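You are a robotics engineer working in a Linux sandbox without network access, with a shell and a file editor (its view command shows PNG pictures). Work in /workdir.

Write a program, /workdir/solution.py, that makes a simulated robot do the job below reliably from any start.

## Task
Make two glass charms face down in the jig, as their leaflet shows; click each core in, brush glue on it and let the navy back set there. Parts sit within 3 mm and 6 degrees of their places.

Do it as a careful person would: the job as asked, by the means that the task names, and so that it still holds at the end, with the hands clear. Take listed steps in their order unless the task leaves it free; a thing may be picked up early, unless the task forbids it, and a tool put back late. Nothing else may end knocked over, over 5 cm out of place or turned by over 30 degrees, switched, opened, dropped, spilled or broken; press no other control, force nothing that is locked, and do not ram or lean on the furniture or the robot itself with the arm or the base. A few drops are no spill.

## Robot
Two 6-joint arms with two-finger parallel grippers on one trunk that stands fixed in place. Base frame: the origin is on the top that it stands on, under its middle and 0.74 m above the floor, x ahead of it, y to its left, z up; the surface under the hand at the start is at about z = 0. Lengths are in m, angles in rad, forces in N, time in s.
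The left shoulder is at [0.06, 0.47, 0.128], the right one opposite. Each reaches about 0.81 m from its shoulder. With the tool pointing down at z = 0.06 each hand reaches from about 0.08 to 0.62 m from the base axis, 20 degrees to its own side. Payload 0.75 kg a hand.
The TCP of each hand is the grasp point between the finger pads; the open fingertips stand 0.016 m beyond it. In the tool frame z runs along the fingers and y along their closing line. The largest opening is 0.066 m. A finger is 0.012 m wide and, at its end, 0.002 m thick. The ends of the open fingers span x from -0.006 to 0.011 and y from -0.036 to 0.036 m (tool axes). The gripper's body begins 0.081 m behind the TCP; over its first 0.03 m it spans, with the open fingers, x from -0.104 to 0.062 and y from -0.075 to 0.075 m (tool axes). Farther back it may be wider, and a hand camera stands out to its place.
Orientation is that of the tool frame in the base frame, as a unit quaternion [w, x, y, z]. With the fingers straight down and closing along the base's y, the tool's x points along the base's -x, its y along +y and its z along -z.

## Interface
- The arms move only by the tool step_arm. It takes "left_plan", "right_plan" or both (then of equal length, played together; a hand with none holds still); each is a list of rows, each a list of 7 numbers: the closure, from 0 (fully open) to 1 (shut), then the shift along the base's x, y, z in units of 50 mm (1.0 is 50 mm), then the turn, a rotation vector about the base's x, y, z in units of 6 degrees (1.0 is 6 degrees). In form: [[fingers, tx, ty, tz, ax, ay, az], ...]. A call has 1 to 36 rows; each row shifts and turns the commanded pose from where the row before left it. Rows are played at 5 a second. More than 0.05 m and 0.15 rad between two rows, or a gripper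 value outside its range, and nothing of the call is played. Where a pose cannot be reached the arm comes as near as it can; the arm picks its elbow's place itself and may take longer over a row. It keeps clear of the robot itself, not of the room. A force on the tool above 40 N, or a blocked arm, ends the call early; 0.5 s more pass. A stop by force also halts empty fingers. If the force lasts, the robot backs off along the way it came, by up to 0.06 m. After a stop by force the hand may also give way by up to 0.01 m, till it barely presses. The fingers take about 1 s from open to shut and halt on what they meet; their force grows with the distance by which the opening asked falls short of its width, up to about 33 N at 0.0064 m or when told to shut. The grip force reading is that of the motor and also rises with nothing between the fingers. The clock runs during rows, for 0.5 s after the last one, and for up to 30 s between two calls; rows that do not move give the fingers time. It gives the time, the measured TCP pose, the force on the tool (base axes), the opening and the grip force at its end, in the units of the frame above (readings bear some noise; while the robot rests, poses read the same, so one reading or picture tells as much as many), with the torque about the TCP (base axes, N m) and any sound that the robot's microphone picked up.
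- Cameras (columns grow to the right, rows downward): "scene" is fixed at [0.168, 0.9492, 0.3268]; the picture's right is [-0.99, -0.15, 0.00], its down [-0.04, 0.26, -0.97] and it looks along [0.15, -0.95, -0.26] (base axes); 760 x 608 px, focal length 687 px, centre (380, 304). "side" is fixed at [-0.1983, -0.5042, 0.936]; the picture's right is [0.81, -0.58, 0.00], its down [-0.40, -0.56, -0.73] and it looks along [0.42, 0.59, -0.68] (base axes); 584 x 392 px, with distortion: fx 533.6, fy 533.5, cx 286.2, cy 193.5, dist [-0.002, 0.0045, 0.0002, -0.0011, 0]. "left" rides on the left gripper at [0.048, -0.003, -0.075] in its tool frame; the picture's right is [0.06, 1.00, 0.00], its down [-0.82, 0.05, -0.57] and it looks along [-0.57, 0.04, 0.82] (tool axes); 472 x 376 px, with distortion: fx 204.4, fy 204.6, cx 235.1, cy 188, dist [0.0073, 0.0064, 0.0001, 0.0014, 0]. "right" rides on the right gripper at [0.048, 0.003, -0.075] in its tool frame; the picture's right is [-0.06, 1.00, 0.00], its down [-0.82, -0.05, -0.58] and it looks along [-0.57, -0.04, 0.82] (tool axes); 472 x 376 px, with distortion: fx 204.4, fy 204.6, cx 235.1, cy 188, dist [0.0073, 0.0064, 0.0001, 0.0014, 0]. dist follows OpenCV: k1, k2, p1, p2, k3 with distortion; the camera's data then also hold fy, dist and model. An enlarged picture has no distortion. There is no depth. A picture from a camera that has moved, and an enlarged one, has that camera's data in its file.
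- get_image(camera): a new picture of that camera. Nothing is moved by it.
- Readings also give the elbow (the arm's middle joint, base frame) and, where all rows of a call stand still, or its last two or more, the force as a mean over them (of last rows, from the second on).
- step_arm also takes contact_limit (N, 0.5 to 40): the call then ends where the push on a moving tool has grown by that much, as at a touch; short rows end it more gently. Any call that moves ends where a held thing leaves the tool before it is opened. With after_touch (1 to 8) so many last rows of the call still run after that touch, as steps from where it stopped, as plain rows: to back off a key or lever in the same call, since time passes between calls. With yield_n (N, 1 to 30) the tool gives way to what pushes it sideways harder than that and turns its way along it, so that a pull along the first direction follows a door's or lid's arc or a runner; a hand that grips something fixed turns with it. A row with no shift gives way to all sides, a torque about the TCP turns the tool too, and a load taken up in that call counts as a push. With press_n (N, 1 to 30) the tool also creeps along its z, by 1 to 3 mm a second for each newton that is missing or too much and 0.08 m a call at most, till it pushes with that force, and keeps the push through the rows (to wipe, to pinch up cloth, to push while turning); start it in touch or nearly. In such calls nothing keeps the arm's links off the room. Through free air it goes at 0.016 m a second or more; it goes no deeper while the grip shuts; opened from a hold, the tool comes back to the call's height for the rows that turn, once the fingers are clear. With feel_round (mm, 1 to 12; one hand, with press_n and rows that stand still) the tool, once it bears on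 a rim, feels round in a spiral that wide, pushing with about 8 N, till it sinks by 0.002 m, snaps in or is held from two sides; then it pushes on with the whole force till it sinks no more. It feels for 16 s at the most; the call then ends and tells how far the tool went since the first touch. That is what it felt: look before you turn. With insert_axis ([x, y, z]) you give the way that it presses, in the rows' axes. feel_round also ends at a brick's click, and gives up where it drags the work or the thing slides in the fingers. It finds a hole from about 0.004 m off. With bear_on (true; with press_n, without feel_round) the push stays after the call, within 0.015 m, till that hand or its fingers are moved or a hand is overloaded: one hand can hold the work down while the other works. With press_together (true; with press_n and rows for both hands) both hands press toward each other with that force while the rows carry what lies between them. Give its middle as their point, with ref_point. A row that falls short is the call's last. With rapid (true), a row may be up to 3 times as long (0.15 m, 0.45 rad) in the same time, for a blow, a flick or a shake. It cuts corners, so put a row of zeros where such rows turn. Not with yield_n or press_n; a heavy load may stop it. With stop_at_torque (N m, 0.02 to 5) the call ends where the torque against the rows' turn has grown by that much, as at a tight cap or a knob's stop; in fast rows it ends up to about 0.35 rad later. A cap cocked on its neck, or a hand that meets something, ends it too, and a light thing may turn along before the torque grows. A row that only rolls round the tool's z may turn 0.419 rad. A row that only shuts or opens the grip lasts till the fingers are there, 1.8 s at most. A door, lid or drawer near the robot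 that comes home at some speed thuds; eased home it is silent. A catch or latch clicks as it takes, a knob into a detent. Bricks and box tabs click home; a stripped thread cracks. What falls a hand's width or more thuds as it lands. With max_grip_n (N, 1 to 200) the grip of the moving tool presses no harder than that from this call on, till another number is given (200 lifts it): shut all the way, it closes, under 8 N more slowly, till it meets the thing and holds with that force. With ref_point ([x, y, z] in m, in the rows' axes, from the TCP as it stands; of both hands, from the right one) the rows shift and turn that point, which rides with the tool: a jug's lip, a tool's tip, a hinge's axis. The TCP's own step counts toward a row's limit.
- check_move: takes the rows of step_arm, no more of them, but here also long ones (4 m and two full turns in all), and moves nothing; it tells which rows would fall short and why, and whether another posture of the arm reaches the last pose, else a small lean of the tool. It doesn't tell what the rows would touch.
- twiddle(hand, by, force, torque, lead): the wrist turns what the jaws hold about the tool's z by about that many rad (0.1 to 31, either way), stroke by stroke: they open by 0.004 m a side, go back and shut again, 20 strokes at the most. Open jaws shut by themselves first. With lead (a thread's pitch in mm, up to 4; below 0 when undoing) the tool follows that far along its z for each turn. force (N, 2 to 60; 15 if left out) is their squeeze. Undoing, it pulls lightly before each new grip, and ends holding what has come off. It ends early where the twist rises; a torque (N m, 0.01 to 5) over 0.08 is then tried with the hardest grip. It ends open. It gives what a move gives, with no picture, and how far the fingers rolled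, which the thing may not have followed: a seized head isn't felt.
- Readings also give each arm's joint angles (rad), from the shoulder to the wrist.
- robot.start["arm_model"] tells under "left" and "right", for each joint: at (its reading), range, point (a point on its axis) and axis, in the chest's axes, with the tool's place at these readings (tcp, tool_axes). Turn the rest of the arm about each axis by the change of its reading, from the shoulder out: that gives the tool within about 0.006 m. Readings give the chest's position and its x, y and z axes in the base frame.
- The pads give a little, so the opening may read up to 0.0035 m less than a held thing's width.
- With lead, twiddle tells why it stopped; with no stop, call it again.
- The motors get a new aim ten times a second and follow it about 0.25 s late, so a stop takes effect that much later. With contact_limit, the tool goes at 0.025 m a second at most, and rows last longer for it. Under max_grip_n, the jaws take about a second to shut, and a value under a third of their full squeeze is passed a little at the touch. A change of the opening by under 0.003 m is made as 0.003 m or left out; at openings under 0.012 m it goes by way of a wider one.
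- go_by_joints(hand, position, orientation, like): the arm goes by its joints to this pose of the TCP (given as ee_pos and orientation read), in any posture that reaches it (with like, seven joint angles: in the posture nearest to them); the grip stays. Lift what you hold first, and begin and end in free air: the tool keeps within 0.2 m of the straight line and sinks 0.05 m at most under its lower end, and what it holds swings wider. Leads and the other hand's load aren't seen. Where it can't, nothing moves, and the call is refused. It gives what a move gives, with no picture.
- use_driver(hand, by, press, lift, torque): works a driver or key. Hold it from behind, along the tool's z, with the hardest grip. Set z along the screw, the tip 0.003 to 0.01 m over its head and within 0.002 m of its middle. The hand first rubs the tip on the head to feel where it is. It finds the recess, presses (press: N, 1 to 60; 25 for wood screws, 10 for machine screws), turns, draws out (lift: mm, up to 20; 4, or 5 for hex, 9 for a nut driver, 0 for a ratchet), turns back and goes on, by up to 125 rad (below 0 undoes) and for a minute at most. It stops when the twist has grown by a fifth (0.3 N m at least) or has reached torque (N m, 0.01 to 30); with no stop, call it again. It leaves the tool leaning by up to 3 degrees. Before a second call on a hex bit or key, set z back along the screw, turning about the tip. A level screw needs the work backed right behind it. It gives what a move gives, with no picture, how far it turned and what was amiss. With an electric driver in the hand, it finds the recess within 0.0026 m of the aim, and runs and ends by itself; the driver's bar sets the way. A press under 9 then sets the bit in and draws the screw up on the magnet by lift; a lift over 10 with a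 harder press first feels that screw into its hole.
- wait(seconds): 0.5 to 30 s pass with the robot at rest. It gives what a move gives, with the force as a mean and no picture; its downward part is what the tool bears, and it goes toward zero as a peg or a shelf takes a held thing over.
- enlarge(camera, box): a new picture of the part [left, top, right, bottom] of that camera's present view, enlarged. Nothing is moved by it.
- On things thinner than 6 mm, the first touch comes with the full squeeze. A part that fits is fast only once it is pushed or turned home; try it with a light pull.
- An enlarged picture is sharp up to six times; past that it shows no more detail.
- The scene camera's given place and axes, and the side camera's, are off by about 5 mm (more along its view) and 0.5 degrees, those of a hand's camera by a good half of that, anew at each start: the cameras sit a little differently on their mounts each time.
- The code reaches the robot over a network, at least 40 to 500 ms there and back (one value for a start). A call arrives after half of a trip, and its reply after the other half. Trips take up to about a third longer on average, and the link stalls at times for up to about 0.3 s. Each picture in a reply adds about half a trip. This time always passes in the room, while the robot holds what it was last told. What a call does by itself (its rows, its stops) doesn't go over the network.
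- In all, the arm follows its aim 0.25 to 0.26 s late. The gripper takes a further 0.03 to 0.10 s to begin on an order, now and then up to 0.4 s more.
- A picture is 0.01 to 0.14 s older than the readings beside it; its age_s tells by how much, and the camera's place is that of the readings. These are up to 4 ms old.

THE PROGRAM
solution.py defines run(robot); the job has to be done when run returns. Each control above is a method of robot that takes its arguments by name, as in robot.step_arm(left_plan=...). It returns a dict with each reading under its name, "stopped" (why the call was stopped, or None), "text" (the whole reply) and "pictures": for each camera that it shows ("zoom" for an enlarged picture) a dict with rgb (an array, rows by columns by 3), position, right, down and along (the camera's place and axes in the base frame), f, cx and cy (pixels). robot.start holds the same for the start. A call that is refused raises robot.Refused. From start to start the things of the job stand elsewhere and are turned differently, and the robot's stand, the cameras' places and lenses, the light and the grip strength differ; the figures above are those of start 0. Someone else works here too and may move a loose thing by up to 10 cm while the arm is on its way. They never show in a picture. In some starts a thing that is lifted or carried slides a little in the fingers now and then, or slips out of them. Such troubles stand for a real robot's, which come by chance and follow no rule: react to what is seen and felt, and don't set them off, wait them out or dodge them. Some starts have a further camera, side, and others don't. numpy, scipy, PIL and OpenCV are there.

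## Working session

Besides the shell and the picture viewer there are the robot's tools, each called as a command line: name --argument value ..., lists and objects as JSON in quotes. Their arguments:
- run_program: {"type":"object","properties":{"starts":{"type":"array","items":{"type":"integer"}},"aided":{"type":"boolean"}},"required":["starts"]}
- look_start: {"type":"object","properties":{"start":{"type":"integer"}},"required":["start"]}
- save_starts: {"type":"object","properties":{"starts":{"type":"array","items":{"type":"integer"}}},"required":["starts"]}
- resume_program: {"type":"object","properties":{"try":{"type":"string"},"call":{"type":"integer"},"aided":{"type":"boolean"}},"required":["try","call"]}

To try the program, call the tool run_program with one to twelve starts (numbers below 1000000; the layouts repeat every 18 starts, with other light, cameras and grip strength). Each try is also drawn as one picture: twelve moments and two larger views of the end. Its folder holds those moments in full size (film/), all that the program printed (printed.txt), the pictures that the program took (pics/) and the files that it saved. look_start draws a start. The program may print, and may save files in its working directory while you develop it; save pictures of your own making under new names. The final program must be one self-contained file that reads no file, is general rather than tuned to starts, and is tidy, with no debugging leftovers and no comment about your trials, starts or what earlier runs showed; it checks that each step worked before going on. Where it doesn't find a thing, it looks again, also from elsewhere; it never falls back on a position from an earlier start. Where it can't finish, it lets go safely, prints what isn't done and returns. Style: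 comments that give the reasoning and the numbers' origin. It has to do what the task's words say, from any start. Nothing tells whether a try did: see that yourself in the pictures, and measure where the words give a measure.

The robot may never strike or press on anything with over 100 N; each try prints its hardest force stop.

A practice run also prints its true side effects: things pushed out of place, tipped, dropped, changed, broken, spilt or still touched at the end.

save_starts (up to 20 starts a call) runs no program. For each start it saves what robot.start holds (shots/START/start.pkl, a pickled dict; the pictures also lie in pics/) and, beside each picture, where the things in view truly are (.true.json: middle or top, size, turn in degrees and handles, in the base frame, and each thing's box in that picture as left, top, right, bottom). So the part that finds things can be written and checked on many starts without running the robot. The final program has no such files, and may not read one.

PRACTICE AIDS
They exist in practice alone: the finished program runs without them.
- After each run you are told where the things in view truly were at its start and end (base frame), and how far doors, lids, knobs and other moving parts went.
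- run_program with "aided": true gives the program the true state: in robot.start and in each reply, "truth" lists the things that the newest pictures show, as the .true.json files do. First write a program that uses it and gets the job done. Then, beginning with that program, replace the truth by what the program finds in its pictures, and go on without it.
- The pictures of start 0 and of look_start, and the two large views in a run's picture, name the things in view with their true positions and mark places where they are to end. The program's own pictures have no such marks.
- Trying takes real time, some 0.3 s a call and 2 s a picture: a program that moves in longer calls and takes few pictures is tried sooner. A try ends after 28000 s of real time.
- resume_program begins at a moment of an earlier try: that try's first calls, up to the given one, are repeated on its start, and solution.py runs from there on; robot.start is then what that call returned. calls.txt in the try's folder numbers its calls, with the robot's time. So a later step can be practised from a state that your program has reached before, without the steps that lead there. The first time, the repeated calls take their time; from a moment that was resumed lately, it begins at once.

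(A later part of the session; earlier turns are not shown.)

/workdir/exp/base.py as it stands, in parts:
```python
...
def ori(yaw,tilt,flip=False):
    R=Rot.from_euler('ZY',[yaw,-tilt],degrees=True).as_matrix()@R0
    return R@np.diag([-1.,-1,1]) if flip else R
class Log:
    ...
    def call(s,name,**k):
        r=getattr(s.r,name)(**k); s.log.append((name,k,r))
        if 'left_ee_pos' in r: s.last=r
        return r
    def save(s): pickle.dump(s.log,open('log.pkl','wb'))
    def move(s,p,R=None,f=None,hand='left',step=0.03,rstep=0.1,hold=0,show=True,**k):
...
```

```bash
cd /workdir; ls runs runs/004*/ runs/004*/pics | head -80; cut -c1-1200 runs/004*/printed.txt
```

```text
runs:
002_start1
003_start4
003_start6
004_start0

runs/004_start0/:
calls.txt
film
film.png
log.pkl
pics
printed.txt
solution.py

runs/004_start0/pics:
000_left.json
000_left.png
000_right.json
000_right.png
000_scene.json
000_scene.png
000_side.json
000_side.png
004_left.json
004_left.png
008_zoom.json
008_zoom.png
052_zoom.json
052_zoom.png
054_zoom.json
054_zoom.png
055_zoom.json
055_zoom.png
056_zoom.json
056_zoom.png
1 t 2.2 cmd [0.28 0.2  0.2 ] err mm [-0.3  2.3  2.5] deg [ 0.   -0.23  0.11] F [-1.0, 1.3, 3.3] gap 0.0659 0.1 None []
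time: 2.2
left_ee_pos: [0.2797, 0.2023, 0.2025]
left_orientation: [0.002, -0.001, 1.0, 0.0]
left_contact_force: [-1.0, 1.3, 3.3]
left_ft_torque: [0.17, 0.22, -0.04]
left_finger_gap: 0.0659
left_gripper_force: 0.1
left_joint angles: [0.885, -0.042, 0.0, 1.705, -0.002, 1.477, 0.887]
left_elbow: [0.09, 0.434, 0.43]
right_ee_pos: [0.3957, -0.47, 0.2043]
right_orientation: [-0.006, 0.0, 1.0, -0.001]
right_contact_force: [-1.0, -0.7, 1.1]
right_ft_torque: [-0.09, 0.08, 0.01]
right_finger_gap: 0.0659
right_gripper_force: 0.2
right_joint angles: [0.002, -0.066, 0.0, 1.73, -0.002, 1.492, 0.002]
right_elbow: [0.0991, -0.47, 0.431]
left joints allow a turn about the tool's z of: [3.84, -2.094]
chest position: [-0.0001, 0.0, 0.1278]
chest axes: [[1.0, 0.0, 0.0], [0.0, 1.0, 0.0], [0.0, 0.0, 1.0]]
dict_keys(['stopped', 'text', 'time', 'left_ee_pos', 'left_orientation', 'left_contact_force', 'left_ft_torque', 'left_finger_gap', 'left_gripper_force', 'left_joint angles', 'left_elbow', 'right_ee_pos', 'right_orientation', 'right_contact_force', 'right_ft_torque', 'right_finger_gap', 'right_gripper_force', 'right_joint angles', 'right_elbow', "left joints allow a turn about the tool's z of", 'chest position', 'chest axes', 'truth', 'pictures'])
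2 t 3.0 cmd [0.28 0.2  0.2 ] err mm [-0.3  1.3  2.5] deg [-0.23 -0.34  0.11] F [-0.4, 1.0, 3.2] gap 0.0659 0.0 None []
3 t 4.4 cmd [0.28 0.2  0.2 ] err mm [-0.3  1.3  2.3] deg [-0.11 -0.34  0.11] F [-0.4, 2.0, 3.9] gap 0.0659 0.1 None []
taken dict_keys(['stopped', 'text', 'taken', 'truth', 'pictures'])
5 t 6.6 cmd [0.28 0.   0.2 ] err mm [-0.6  2.9 -4.8] deg [ 0.34 -0.23  0.11] F [-7.7, 16.5, -7.0] gap 0.0659 0.1 None []
6 t 8.6 cmd [0.28 0.17 0.1 ] err mm [-3.6 -1.4 -9.4] deg [1.49 0.57 0.11] F [6.7, -9.5, -0.9] gap 0.0659 0.1 None []
2.01 times; it has an f, cx and cy of its own dict_keys(['stopped', 'text', '2.01 times; it has an f, cx and cy of its own', 'truth', 'pictures']) {'position': array([0.2296, 0.1644, 0.1667]), 'right': array([-0.0609,  0.9978,  0.0252]), 'down': array([0.8233, 0.036 , 0.5665]), 'along': array([ 0.5643,  0.0553, -0.8237]), 'f': 410.4, 'cx': 234.7, 'cy': 275.8, 'age_s': 0.045}
8 t 9.5 cmd [0.281 0.17  0.1  ] err mm [-3.2  0.7 -9.8] deg [1.49 0.57 0.11] F [5.0, -8.1, -1.8] gap 0.0659 0.1 None []
9 t 10.3 cmd [0.282 0.17  0.1  ] err mm [ -2.4   1.7 -10.1] deg [1.38 0.57 0.11] F [4.6, -7.7, -1.4] gap 0.0659 0.0 None []
10 t 11.1 cmd [0.283 0.17  0.1  ] err mm [-3.2  2.4 -9.7] deg [1.38 0.57 0.11] F [2.9, -5.7, -2.6] gap 0.0659 0.1 None []
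11 t 11.9 cmd [0.284 0.17  0.1  ] err mm [-3.1  2.8 -9.5] deg [1.38 0.57 0.  ] F [1.6, -1.4, -2.3] gap 0.0659 0.0 None []
12 t 12.8 cmd [0.285 0.17  0.1  ] err mm [-4.   2.7 -9.4] deg [1.38 0.57 0.  ] F [0.5, -2.1, -3.3] gap 0.0659 0.1 None []
13 t 13.6 cmd [0.286 0.17  0.1  ] err mm [-4.4  2.9 -9.2] deg [1.26 0.57 0.  ] F [-2.5, 1.8, -4.2] gap 0.0659 0.1 None []
14 t 14.4 cmd [0.285 0.17  0.1  ] err mm [-3.2  2.7 -8.9] deg [1.26 0.46 0.  ] F [-2.1, 2.5, -3.9] gap 0.0659 0.0 None []
15 t 15.2 cmd [0.284 0.17  0.1  ] err mm [-2.1  2.6 -8.7] deg [1.26 0.46 0.  ] F [0.3, 0.5, -4.0] gap 0.0659 0.0 None []
16 t 16.0 cmd [0.283 0.17  0.1  ] err mm [-1.5  2.4 -8.5] deg [1.15 0.46 0.  ] F [4.8, -5.5, -1.1] gap 0.0659 0.1 None []
17 t 16.8 cmd [0.282 0.17  0.1  ] err mm [-1.   2.1 -8.4] deg [1.15 0.46 0.  ] F [4.6, -5.4, -0.8] gap 0.0659 0.0 None []
18 t 17.6 cmd [0.281 0.17  0.1  ] err mm [-0.3  2.  -8.5] deg [1.15 0.46 0.  ] F [7.8, -7.9, 0.1] gap 0.0659 0.0 None []
19 t 18.4 cmd [0.28 0.17 0.1 ] err mm [-0.5  1.9 -8.9] deg [1.26 0.46 0.  ] F [6.6, -8.7, 0.1] gap 0.0659 0.0 None []
20 t 19.2 cmd [0.28  0.171 0.1  ] err mm [ -1.3   1.4 -10.2] deg [1.38 0.57 0.  ] F [7.2, -9.5, -0.3] gap 0.0659 0.1 None []
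21 t 20.0 cmd [0.28  0.172 0.1  ] err mm [ -1.4   0.5 -10.2] deg [1.38 0.57 0.  ] F [5.9, -7.9, -2.4] gap 0.0659 0.1 None []
22 t 20.8 cmd [0.28  0.173 0.1  ] err mm [ -1.8   0.7 -10.7] deg [1.49 0.57 0.  ] F [7.4, -9.4, -0.5] gap 0.0659 0.1 None []
23 t 21.6 cmd [0.28  0.174 0.1  ] err mm [-2.1  1.1 -9.9] deg [1.38 0.57 0.11] F [6.6, -10.6, -1.4] gap 0.0659 0.1 None []
24 t 22.4 cmd [0.28  0.175 0.1  ] err mm [-2.1  0.3 -9.9] deg [1.38 0.57 0.11] F [6.9, -10.2, -2.0] gap 0.0659 0.1 None []
25 t 23.2 cmd [0.28  0.176 0.1  ] err mm [ -2.1   0.6 -10.4] deg [1.49 0.57 0.  ] F [6.5, -10.0, -0.1] gap 0.0659 0.0 None []
26 t 24.0 cmd [0.28  0.175 0.1  ] err mm [ -2.2   1.7 -10.4] deg [1.49 0.57 0.  ] F [5.0, -7.2, -2.2] gap 0.0659 0.2 None []
27 t 24.9 cmd [0.28  0.174 0.1  ] err mm [ -2.2   2.7 -10.3] deg [1.49 0.57 0.  ] F [4.9, -4.5, -1.7] gap 0.0659 0.1 None []
28 t 25.7 cmd [0.28  0.173 0.1  ] err mm [ -2.3   3.6 -10.2] deg [1.38 0.57 0.  ] F [1.7, -1.4, -3.3] gap 0.0659 0.1 None []
29 t 26.5 cmd [0.28  0.172 0.1  ] err mm [ -2.7   4.2 -10. ] deg [1.38 0.57 0.  ] F [0.4, 1.5, -3.8] gap 0.0659 0.0 None []
30 t 27.3 cmd [0.28  0.171 0.1  ] err mm [-2.6  5.  -9.7] deg [1.38 0.57 0.  ] F [-1.0, 3.3, -3.7] gap 0.0659 0.1 None []
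31 t 28.1 cmd [0.28 0.17 0.1 ] err mm [-2.5  4.4 -8.5] deg [1.15 0.34 0.  ] F [-1.9, 2.9, -5.2] gap 0.0659 0.1 None []
32 t 28.9 cmd [0.28  0.17  0.101] err mm [-2.   3.4 -8.6] deg [1.03 0.34 0.  ] F [-1.9, 3.4, -6.0] gap 0.0659 0.2 None []
33 t 29.7 cmd [0.28  0.17  0.102] err mm [-2.1  3.5 -9.2] deg [1.15 0.46 0.  ] F [-2.2, 3.6, -4.0] gap 0.0659 0.1 None []
34 t 30.5 cmd [0.28  0.17  0.103] err mm [-2.2  3.4 -9.8] deg [1.15 0.46 0.  ] F [-1.1, 2.4, -5.5] gap 0.0659 0.0 None []
35 t 31.3 cmd [0.28  0.17  0.104] err mm [ -2.5   3.8 -10. ] deg [1.26 0.46 0.  ] F [-0.9, 2.8, -4.9] gap 0.0659 0.0 None []
36 t 32.1 cmd [0.28  0.17  0.105] err mm [-2.2  3.5 -9.7] deg [1.26 0.46 0.  ] F [-1.3, 2.9, -6.4] gap 0.0659 0.2 None []
37 t 32.9 cmd [0.28  0.17  0.106] err mm [ -2.2   3.4 -10.3] deg [1.26 0.46 0.  ] F [-1.3, 1.7, -6.1] gap 0.0659 0.1 None []
38 t 33.7 cmd [0.28  0.17  0.105] err mm [-2.   3.  -8.9] deg [1.26 0.46 0.  ] F [-1.7, 2.0, -4.4] gap 0.0659 0.1 None []
39 t 34.5 cmd [0.28  0.17  0.104] err mm [-1.9  2.9 -7.7] deg [1.26 0.34 0.  ] F [1.6, -2.5, -2.2] gap 0.0659 0.0 None []
40 t 35.3 cmd [0.28  0.17  0.103] err mm [-1.9  2.8 -6.6] deg [1.26 0.34 0.  ] F [1.7, -3.2, -0.4] gap 0.0659 0.1 None []
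41 t 36.1 cmd [0.28  0.17  0.102] err mm [-1.3  2.2 -5.7] deg [1.03 0.23 0.  ] F [2.9, -4.2, 1.1] gap 0.0659 0.1 None []
42 t 36.9 cmd [0.28  0.17  0.101] err mm [-0.8  1.5 -4.8] deg [0.8  0.11 0.  ] F [5.2, -5.2, 2.4] gap 0.0659 0.1 None []
43 t 37.7 cmd [0.28 0.17 0.1 ] err mm [-0.9  1.6 -3.9] deg [0.8  0.11 0.  ] F [3.4, -5.1, 1.6] gap 0.0659 0.1 None []
44 t 39.9 cmd [0.28 0.17 0.1 ] err mm [-0.9  1.8 -4. ] deg [0.8  0.11 0.  ] F [1.9, -3.4, 0.7] gap 0.0381 0.1 None []
46 t 42.3 cmd [0.28 0.17 0.1 ] err mm [-0.9  1.9 -4. ] deg [0.8  0.11 0.  ] F [0.4, -0.3, -0.2] gap 0.0 26.3 None []
{'stopped': None, 'text': 'left hand would fall short: row 1 (row 1: joint 2 at its end (1 is at the shoulder); short by 0.103 m and 0.0 rad; no clear posture reaches the last pose from here)', 'left hand would fall short': 'row 1 (row 1: joint 2 at its end (1 is at the shoulder); short by 0.103 m and 0.0 rad; no clear posture reaches the last pose from here)', 'truth': [{'name': 'brass bezel', 'centre': [0.447, 0.153, 0.004], 'size': [0.043, 0.062, 0.008], 'yaw': 99.0, 'tilt': 0, 'foot_top_z': [0.0, 0.008]}, {'name': 'glass cabochon', 'centre': [0.224, 0.382, 0.018], 'size': [0.038, 0.038, 0.007], 'yaw': -82.0, 'tilt': 0, 'foot_top_z': [0.014, 0.021]}, {'name': 'picture disc', 'centre': [0.313, 0.324, 0.019], 'size': [0.038, 0.038, 0.001], 'yaw': -82.0, 'tilt': 0, 'foot_top_z': [0.018, 0.019]}, {'name': 'navy card back', 'centre': [0.384, 0.333, 0.019], 'size': [0.038, 0.038, 0.001], 'yaw': -82.0, 'tilt': 0, 'foot_top_z': [0.018, 0.019]}, {'name': 'brass bezel', 'centre': [0.192, 0.097, 0.004], 'size': [0.043, 0.062, 0.008], 'yaw': 159.0, 'tilt': 0, 'foot_top_z': [0.0, 0.008]}, {'name': 'glass cabochon', 'centre': [0.33, -0.083, 0.018], 'size': [0.038, 0.038, 0.007], 'yaw': -93.0,
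```

View /workdir/runs/004_start0/pics/008_zoom.png

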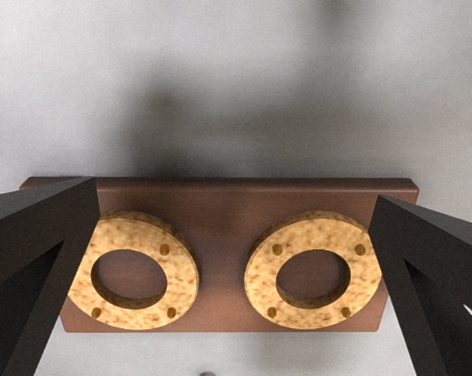

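View /workdir/runs/004_start0/pics/052_zoom.png

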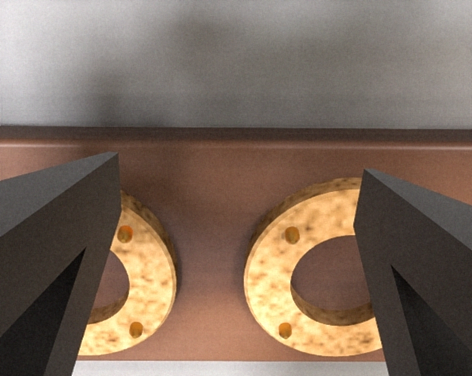

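View /workdir/runs/004_start0/pics/054_zoom.png

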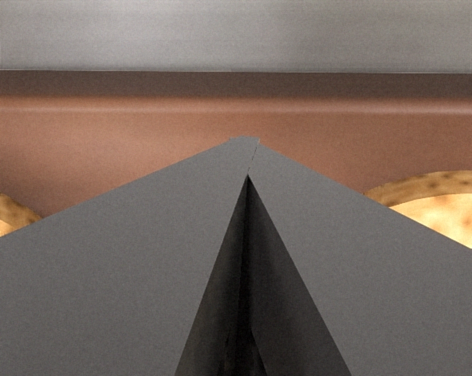

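View /workdir/runs/004_start0/pics/055_zoom.png

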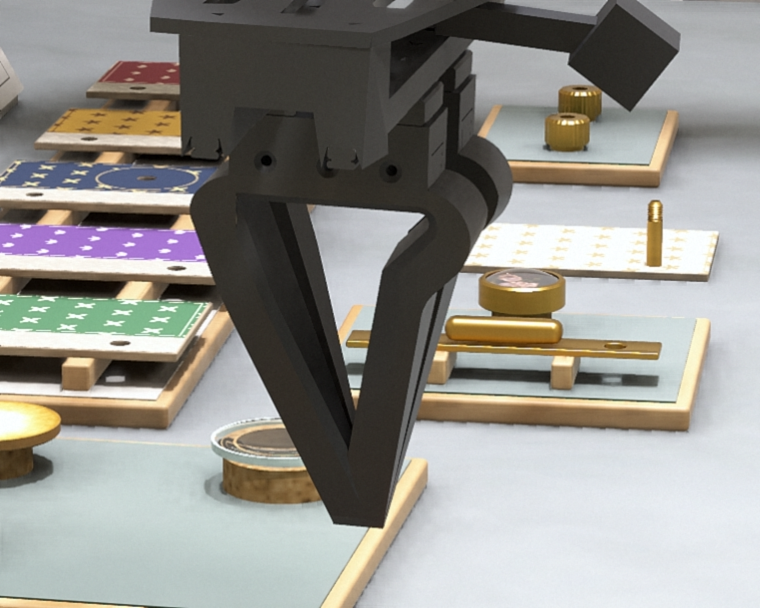

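View /workdir/runs/004_start0/pics/056_zoom.png

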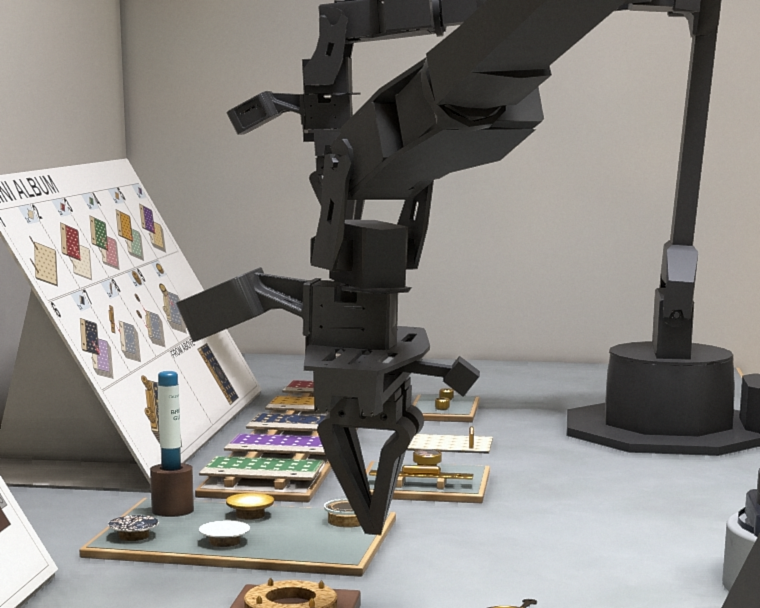

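View /workdir/runs/004_start0/pics/004_left.png

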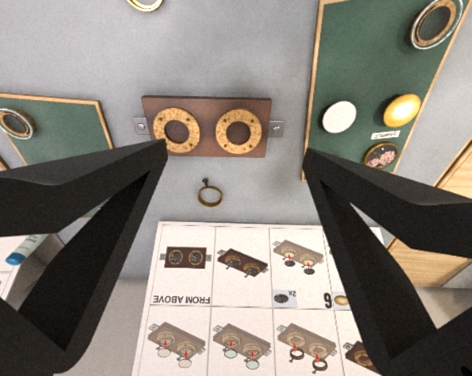

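```bash
cd /workdir; cat > tools/kin.py <<'E'
import numpy as np
from scipy.spatial.transform import Rotation as Rot
def q2R(q): return Rot.from_quat([q[1],q[2],q[3],q[0]]).as_matrix()
IDX=[0,1,3,4,5,6]
def rodr(a,t):
    K=np.array([[0,-a[2],a[1]],[a[2],0,-a[0]],[-a[1],a[0],0]])
    return np.eye(3)+np.sin(t)*K+(1-np.cos(t))*K@K
class Kin:
    def __init__(s,start,hand='left'):
        m=start['arm_model'][hand]
        s.at=np.array(m['at'])[IDX]; s.pt=np.array(m['point'])[IDX]+[0,0,0.128]
        ax=np.array(m['axis'])[IDX]; s.ax=ax/np.linalg.norm(ax,axis=1)[:,None]
        s.tcp=np.array(m['tcp'])+[0,0,0.128]; s.R=Rot.from_matrix(np.array(m['tool_axes']).T).as_matrix()
    def fk(s,q,jac=False):
        R=np.eye(3); t=np.zeros(3); A=[];P=[]
        for i in range(6):
            A.append(R@s.ax[i]); P.append(R@s.pt[i]+t)
            Ri=rodr(s.ax[i],q[i]-s.at[i])
            t=t+R@(s.pt[i]-Ri@s.pt[i]); R=R@Ri
        p=R@s.tcp+t; Rt=R@s.R
        if not jac: return p,Rt
        A=np.array(A);P=np.array(P)
        return p,Rt,np.vstack([np.cross(A,p-P).T,A.T])
    def ik(s,p,R,q):
        q=np.array(q,float)
        for _ in range(30):
            p1,R1,J=s.fk(q,True)
            e=np.r_[p-p1,Rot.from_matrix(R@R1.T).as_rotvec()]
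            if np.abs(e).max()<1e-7: break
            d=np.linalg.solve(J.T@J+1e-6*np.eye(6),J.T@e); q+=d/max(1,np.abs(d).max()/0.3)
        return q
    def meas(s,r,hand='left'):
        q0=np.array(r[hand+'_joint angles'])[IDX]; q=q0.copy()
        p=np.array(r[hand+'_ee_pos']); R=q2R(r[hand+'_orientation'])
        for _ in range(2):
            p1,R1,J=s.fk(q,True)
            W=np.r_[[1/1e-4]*3,[1/6e-4]*3]
            e=np.r_[W*np.r_[p-p1,Rot.from_matrix(R@R1.T).as_rotvec()],(q0-q)/6e-4]
            q+=np.linalg.lstsq(np.vstack([W[:,None]*J,np.eye(6)/6e-4]),e,rcond=None)[0]
        return q
def commands(log,hand='left'):
    st=log[0][2]; p=np.array(st[hand+'_ee_pos']); R=q2R(st[hand+'_orientation']); out=[]
    for name,k,r in log[1:]:
        if name=='step_arm':
            for row in k.get(hand+'_plan',[]):
                p=p+np.array(row[1:4])*0.05; R=Rot.from_rotvec(np.array(row[4:7])*np.radians(6)).as_matrix()@R
            out.append((p.copy(),R.copy(),r))
    return out
E
cat > /tmp/a.py <<'E'
import sys,pickle; sys.path.insert(0,'tools')
from kin import *
np.set_printoptions(linewidth=200,suppress=True,precision=2)
log=pickle.load(open(sys.argv[1]+'/log.pkl','rb')); K=Kin(log[0][2])
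q0=None
for p,R,r in commands(log):
    q=K.meas(r); qc=K.ik(p,R,q)
    pf,Rf,J=K.fk(np.array(r['left_joint angles'])[IDX],True)
    tau=J.T@np.r_[r['left_contact_force'],r['left_ft_torque']]
    if q0 is None or np.abs(q-q0).max()>0.08: q0=q
    print('%5.1f'%r['time'],'q',' '.join('%6.1f'%x for x in (q-q0)*1e3),'| q-qc',' '.join('%6.1f'%x for x in (q-qc)*1e3),'| tau',' '.join('%5.2f'%x for x in tau),'| fk',(pf-r['left_ee_pos'])*1e3)
E
python3 /tmp/a.py runs/004_start0
```

```text
  2.2 q    0.0    0.0    0.0    0.0    0.0    0.0 | q-qc   -1.8   -8.8    1.5   -2.9    5.2    0.8 | tau  0.02 -0.99 -0.34  0.05  0.60 -0.04 | fk [-0.25  0.14  0.44]
  3.0 q    1.8   -0.3    0.6    0.0   -5.0    1.4 | q-qc   -0.0   -9.1    2.1   -2.9    0.2    2.1 | tau -0.09 -0.88 -0.42  0.01  0.51 -0.02 | fk [ 0.12 -0.1   0.45]
  4.4 q    2.0    0.7    0.3   -0.5   -4.5    1.5 | q-qc    0.2   -8.0    1.8   -3.4    0.7    2.3 | tau -0.30 -1.21 -0.48 -0.12  0.63 -0.03 | fk [ 0.21 -0.22 -0.04]
  6.6 q    0.0    0.0    0.0    0.0    0.0    0.0 | q-qc    1.0  -20.1   51.6   -6.0  -28.0    1.8 | tau  0.00  2.15  4.43  0.09  3.41 -0.02 | fk [-0.27  0.07  0.49]
  8.6 q    0.0    0.0    0.0    0.0    0.0    0.0 | q-qc   13.1   26.2   -1.0   -6.3    2.3   17.0 | tau -0.02  0.14 -3.30  0.08 -2.08  0.05 | fk [-0.38  0.26 -0.61]
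  9.5 q   -6.3   -2.5    4.7   -0.2   -3.0   -5.6 | q-qc    8.9   21.9    6.1   -6.5   -1.3   13.5 | tau  0.21  0.51 -2.41  0.19 -1.71  0.06 | fk [ 0.3  -0.3   0.45]
 10.3 q  -11.9   -2.0    4.6    0.2   -4.1  -11.5 | q-qc    5.5   20.6    8.4   -6.1   -3.1    9.8 | tau  0.28  0.39 -2.32  0.20 -1.58  0.04 | fk [-0.   -0.21  0.75]
 11.1 q  -13.5   -3.2    5.2    0.2   -3.3  -12.8 | q-qc    6.1   17.6   11.4   -6.1   -2.9   10.6 | tau  0.32  0.86 -1.22  0.26 -1.14  0.07 | fk [ 0.39 -0.47  0.35]
 11.9 q  -16.2   -3.1    4.4   -0.2   -3.3  -17.0 | q-qc    5.5   15.9   13.1   -6.4   -3.5    8.5 | tau -0.22  1.02  0.19 -0.00 -0.18  0.05 | fk [-0.11 -0.43  0.15]
 12.8 q  -16.4   -3.1    4.1   -0.1   -3.3  -17.2 | q-qc    7.4   14.1   15.3   -6.3   -4.1   10.5 | tau  0.29  1.33  0.42  0.21 -0.23  0.03 | fk [ 0.09 -0.11  0.05]
 13.6 q  -17.9   -3.4    3.8    0.2   -3.7  -19.0 | q-qc    8.1   11.9   17.4   -6.0   -5.2   10.8 | tau  0.32  1.69  2.10  0.23  0.59  0.03 | fk [-0.51 -0.31 -0.15]
 14.4 q  -17.8   -3.6    2.9   -0.4   -3.7  -18.8 | q-qc    6.1   13.6   14.0   -6.7   -4.6    8.9 | tau  0.02  1.64  2.17  0.07  0.70  0.05 | fk [-0.52 -0.37 -0.18]
 15.2 q  -17.8   -4.0    2.7   -0.5   -3.7  -18.8 | q-qc    3.9   15.0   11.4   -6.7   -3.9    6.8 | tau -0.21  1.45  1.10 -0.08 -0.02  0.01 | fk [-0.6  -0.3  -0.01]
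 16.0 q  -17.2   -4.7    2.9    0.4   -3.9  -18.7 | q-qc    2.4   16.1    9.1   -5.9   -3.5    4.8 | tau -0.21  0.38 -1.83 -0.08 -1.22 -0.00 | fk [-0.2  -0.1  -0.21]
 16.8 q  -15.7   -4.9    2.9    0.4   -3.7  -16.9 | q-qc    1.7   17.7    6.7   -5.9   -2.7    4.4 | tau -0.14  0.27 -1.85 -0.08 -1.18 -0.04 | fk [ 0.   -0.02 -0.31]
 17.6 q  -14.7   -4.9    3.2    0.4   -3.8  -16.4 | q-qc    0.5   19.5    4.6   -5.9   -2.1    2.7 | tau -0.56 -0.18 -3.34 -0.27 -1.93 -0.03 | fk [-0.29 -0.36 -0.21]
 18.4 q  -11.8   -5.0    4.8   -0.2   -3.5  -12.9 | q-qc    1.3   21.2    3.7   -6.4   -1.2    4.1 | tau -0.06 -0.14 -3.27 -0.02 -1.88 -0.00 | fk [ 0.12 -0.44 -0.08]
 19.2 q  -11.2   -5.6   10.4    0.3   -7.0  -12.7 | q-qc    3.4   22.9    6.1   -6.0   -3.8    5.9 | tau -0.04 -0.05 -3.52 -0.01 -2.09 -0.02 | fk [-0.03  0.36  0.08]
 20.0 q  -10.9   -5.8   10.7   -0.5   -6.9  -12.3 | q-qc    5.4   25.2    3.1   -6.8   -2.9    7.8 | tau -0.05  0.67 -2.42 -0.01 -1.82  0.03 | fk [0.37 0.47 0.08]
 20.8 q  -11.4   -7.6   14.8   -1.3   -7.2  -12.4 | q-qc    6.4   25.9    4.0   -7.6   -2.4    9.3 | tau -0.16  0.02 -3.48 -0.03 -2.10  0.02 | fk [0.04 0.27 0.25]
 21.6 q  -13.3  -13.0   19.4   -0.7   -8.0  -12.5 | q-qc    6.2   22.9    5.3   -7.0   -2.3   10.9 | tau  0.32  0.24 -3.50  0.20 -2.30  0.05 | fk [ 0.7  -0.38  0.48]
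 22.4 q  -13.5  -13.5   20.3   -0.8   -8.4  -12.6 | q-qc    7.6   24.7    3.0   -7.1   -1.9   12.4 | tau  0.16  0.44 -3.32  0.11 -2.30  0.03 | fk [ 0.31 -0.06 -0.05]
 23.2 q  -15.4  -15.5   25.0   -1.4  -10.1  -16.4 | q-qc    7.3   25.2    4.4   -7.6   -2.8   10.2 | tau  0.19 -0.11 -3.56  0.16 -2.06  0.08 | fk [ 0.21  0.01 -0.16]
 24.0 q  -15.4  -15.7   25.2   -1.3  -10.0  -16.4 | q-qc    5.7   22.6    7.9   -7.6   -3.5    8.6 | tau  0.03  0.61 -2.15  0.13 -1.62  0.07 | fk [ 0.31 -0.09 -0.16]
 24.9 q  -15.4  -16.4   25.6   -1.3  -10.1  -16.4 | q-qc    4.1   19.5   11.5   -7.6   -4.4    7.0 | tau -0.44  0.48 -1.58 -0.23 -1.21 -0.02 | fk [ 0.36 -0.15  0.47]
 25.7 q  -15.3  -16.8   25.6   -0.8  -10.5  -16.5 | q-qc    2.6   16.7   14.8   -7.0   -5.7    5.3 | tau -0.19  1.13  0.19 -0.06 -0.44 -0.00 | fk [ 0.46 -0.05  0.37]
 26.5 q  -13.6  -17.0   25.4   -0.9  -10.3  -14.6 | q-qc    2.6   14.0   17.8   -7.2   -6.3    5.5 | tau -0.47  1.32  1.23 -0.19  0.07  0.03 | fk [ 0.27 -0.08  0.17]
 27.3 q  -13.6  -16.8   24.1   -0.9   -9.6  -14.6 | q-qc    1.1   11.8   19.8   -7.1   -6.5    4.0 | tau -0.38  1.49  2.07 -0.19  0.65 -0.04 | fk [ 0.56 -0.41  0.4 ]
 28.1 q  -10.8  -17.5   20.4   -1.4  -10.3  -12.1 | q-qc    2.3    8.7   19.4   -7.6   -8.0    4.9 | tau -0.09  1.88  2.36 -0.01  0.51  0.02 | fk [-0.15 -0.47  0.  ]
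 28.9 q  -10.5  -17.0   16.5   -0.9   -8.8  -11.6 | q-qc    2.6   10.4   17.3   -7.2   -9.6    5.4 | tau -0.17  1.99  2.52 -0.03  0.40 -0.01 | fk [-0.31  0.07 -0.08]
 29.7 q  -10.5  -16.7   14.7   -0.7   -5.2  -11.6 | q-qc    2.6   12.0   17.5   -7.0   -9.2    5.3 | tau -0.09  1.31  2.13 -0.07  0.52 -0.04 | fk [-0.18 -0.07  0.07]
 30.5 q  -10.2  -17.4   14.1   -0.6   -3.8  -11.5 | q-qc    2.8   12.6   18.8   -6.9  -11.0    5.4 | tau -0.18  1.79  1.99 -0.07  0.17 -0.02 | fk [-0.29  0.32  0.04]
 31.3 q  -10.1  -18.4   12.6   -1.0    0.6  -11.3 | q-qc    3.0   12.9   19.2   -7.3   -9.7    5.6 | tau -0.30  1.63  1.95 -0.15  0.26 -0.04 | fk [-0.08  0.04 -0.2 ]
 32.1 q  -10.2  -18.5    8.0   -1.1    5.7  -11.4 | q-qc    2.9   14.0   16.5   -7.4   -7.9    5.5 | tau -0.21  2.15  2.42 -0.11  0.29 -0.04 | fk [-0.01 -0.15 -0.13]
 32.9 q  -10.1  -18.5    6.4   -1.0    7.6  -11.4 | q-qc    3.0   15.3   16.9   -7.3   -9.1    5.6 | tau -0.00  2.02  2.04  0.03  0.10  0.02 | fk [ 0.13 -0.25  0.01]
 33.7 q   -9.9  -18.5    5.1   -1.0    8.3  -11.3 | q-qc    3.1   14.1   13.6   -7.2   -5.3    5.6 | tau  0.05  1.53  1.85  0.08  0.32  0.02 | fk [-0.18  0.31 -0.38]
 34.5 q   -9.7  -18.4    4.2   -1.6    8.5  -11.1 | q-qc    3.3   12.9   10.7   -7.9   -1.8    5.9 | tau  0.07  0.77 -0.30  0.05 -0.55 -0.00 | fk [ 0.1  -0.11 -0.04]
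 35.3 q   -9.6  -18.5    4.0   -1.6    8.6  -11.0 | q-qc    3.4   11.5    8.6   -7.8    1.4    5.9 | tau  0.19  0.31 -0.77  0.10 -0.44 -0.00 | fk [ 0.1  -0.01 -0.14]
 36.1 q  -10.0  -18.6    4.7   -1.4    2.8  -11.2 | q-qc    3.1   10.1    7.5   -7.7   -1.2    5.7 | tau  0.04 -0.26 -1.63  0.04 -0.71  0.01 | fk [ 0.32 -0.54 -0.07]
 36.9 q  -10.1  -18.8    5.2   -1.1   -1.5  -11.3 | q-qc    3.0    8.7    6.0   -7.4   -2.3    5.6 | tau -0.39 -0.81 -2.68 -0.21 -1.13 -0.02 | fk [-0.21  0.19 -0.52]
 37.7 q  -10.0  -18.8    5.5   -1.1   -1.5  -11.3 | q-qc    3.0    7.4    4.4   -7.4    0.8    5.6 | tau  0.10 -0.50 -2.11  0.06 -0.93 -0.00 | fk [-0.11  0.09 -0.42]
 39.9 q  -10.2  -19.4    6.2   -1.2   -1.7  -11.4 | q-qc    2.8    6.8    5.2   -7.5    0.6    5.5 | tau  0.13 -0.37 -1.42  0.13 -0.76  0.05 | fk [-0.07 -0.16  0.42]
 42.3 q  -10.4  -19.5    6.4   -1.2   -1.6  -11.5 | q-qc    2.7    6.7    5.4   -7.5    0.7    5.5 | tau -0.04  0.04 -0.12 -0.02 -0.11 -0.01 | fk [-0.07 -0.26  0.42]
```

```bash
cd /workdir; cat > exp/e2.py <<'E'
def run(robot):
    L=Log(robot); K=Kin(robot.start)
    try:
        L.move([0.28,0.17,0.1],ori(-45,20),show=False)
        for i in range(4): L.call('wait',seconds=1.0)
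        for i in range(4): L.move(L.cp['left'],show=False)
        q0=K.ik(L.cp['left'],L.cR['left'],K.meas(L.last))
        for j in (0,1,2,4):
            for a in list(range(2,25,2))+list(range(22,-25,-2))+list(range(-22,1,2)):
                q=q0.copy(); q[j]+=a*1e-3
                L.move(*K.fk(q),show=False,hold=1)
    finally:
        L.save()
E
cat exp/base.py tools/kin.py exp/e2.py > solution.py
sed -i "s/if name=='step_arm':/if name in('step_arm','wait'):/" tools/kin.py
```

```text
(no output)
```

run_program --starts '[0]'

```text
start 0: the program ran to its end; ended at 206 s after 201 calls; force stops 0; side effects: none; picture: runs/005_start0/film.png
truly, at the start (base frame, m): brass bezel middle [0.447, 0.153, 0.004], turned 99.0 degrees; glass cabochon middle [0.224, 0.382, 0.018], turned -82.0 degrees; picture disc middle [0.313, 0.324, 0.019], turned -82.0 degrees; navy card back middle [0.384, 0.333, 0.019], turned -82.0 degrees; brass bezel middle [0.192, 0.097, 0.004], turned 159.0 degrees; glass cabochon middle [0.33, -0.083, 0.018], turned -93.0 degrees; picture disc middle [0.413, -0.017, 0.019], turned -93.0 degrees; navy card back middle [0.485, -0.02, 0.019], turned -93.0 degrees; inked core middle [0.303, 0.393, 0.02], turned -82.0 degrees; inked core middle [0.41, -0.087, 0.02], turned -93.0 degrees; album page middle [0.425, -0.463, 0.017], turned -90.0 degrees; album page middle [0.425, -0.551, 0.017], turned -90.0 degrees; album front cover middle [0.425, -0.375, 0.018], turned -90.0 degrees; page board middle [0.425, -0.375, 0.008], turned -90.0 degrees; nut board middle [0.295, -0.525, 0.004], turned -90.0 degrees; album back cover middle [0.285, -0.375, 0.012], turned -90.0 degrees
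truly, at the end (base frame, m): brass bezel middle [0.447, 0.153, 0.004], turned 99.0 degrees; glass cabochon middle [0.224, 0.382, 0.018], turned -82.0 degrees; picture disc middle [0.313, 0.324, 0.019], turned -82.0 degrees; navy card back middle [0.384, 0.333, 0.019], turned -82.0 degrees; brass bezel middle [0.192, 0.097, 0.004], turned 159.0 degrees; glass cabochon middle [0.33, -0.083, 0.018], turned -93.0 degrees; picture disc middle [0.413, -0.017, 0.019], turned -93.0 degrees; navy card back middle [0.485, -0.02, 0.019], turned -93.0 degrees; inked core middle [0.303, 0.393, 0.02], turned -82.0 degrees; inked core middle [0.41, -0.087, 0.02], turned -93.0 degrees; album page middle [0.425, -0.463, 0.017], turned -90.0 degrees; album page middle [0.425, -0.551, 0.017], turned -90.0 degrees; album front cover middle [0.425, -0.375, 0.018], turned -90.0 degrees; left layer board middle [0.303, 0.358, 0.009], turned -82.0 degrees; page board middle [0.425, -0.375, 0.008], turned -90.0 degrees; nut board middle [0.295, -0.525, 0.004], turned -90.0 degrees
```

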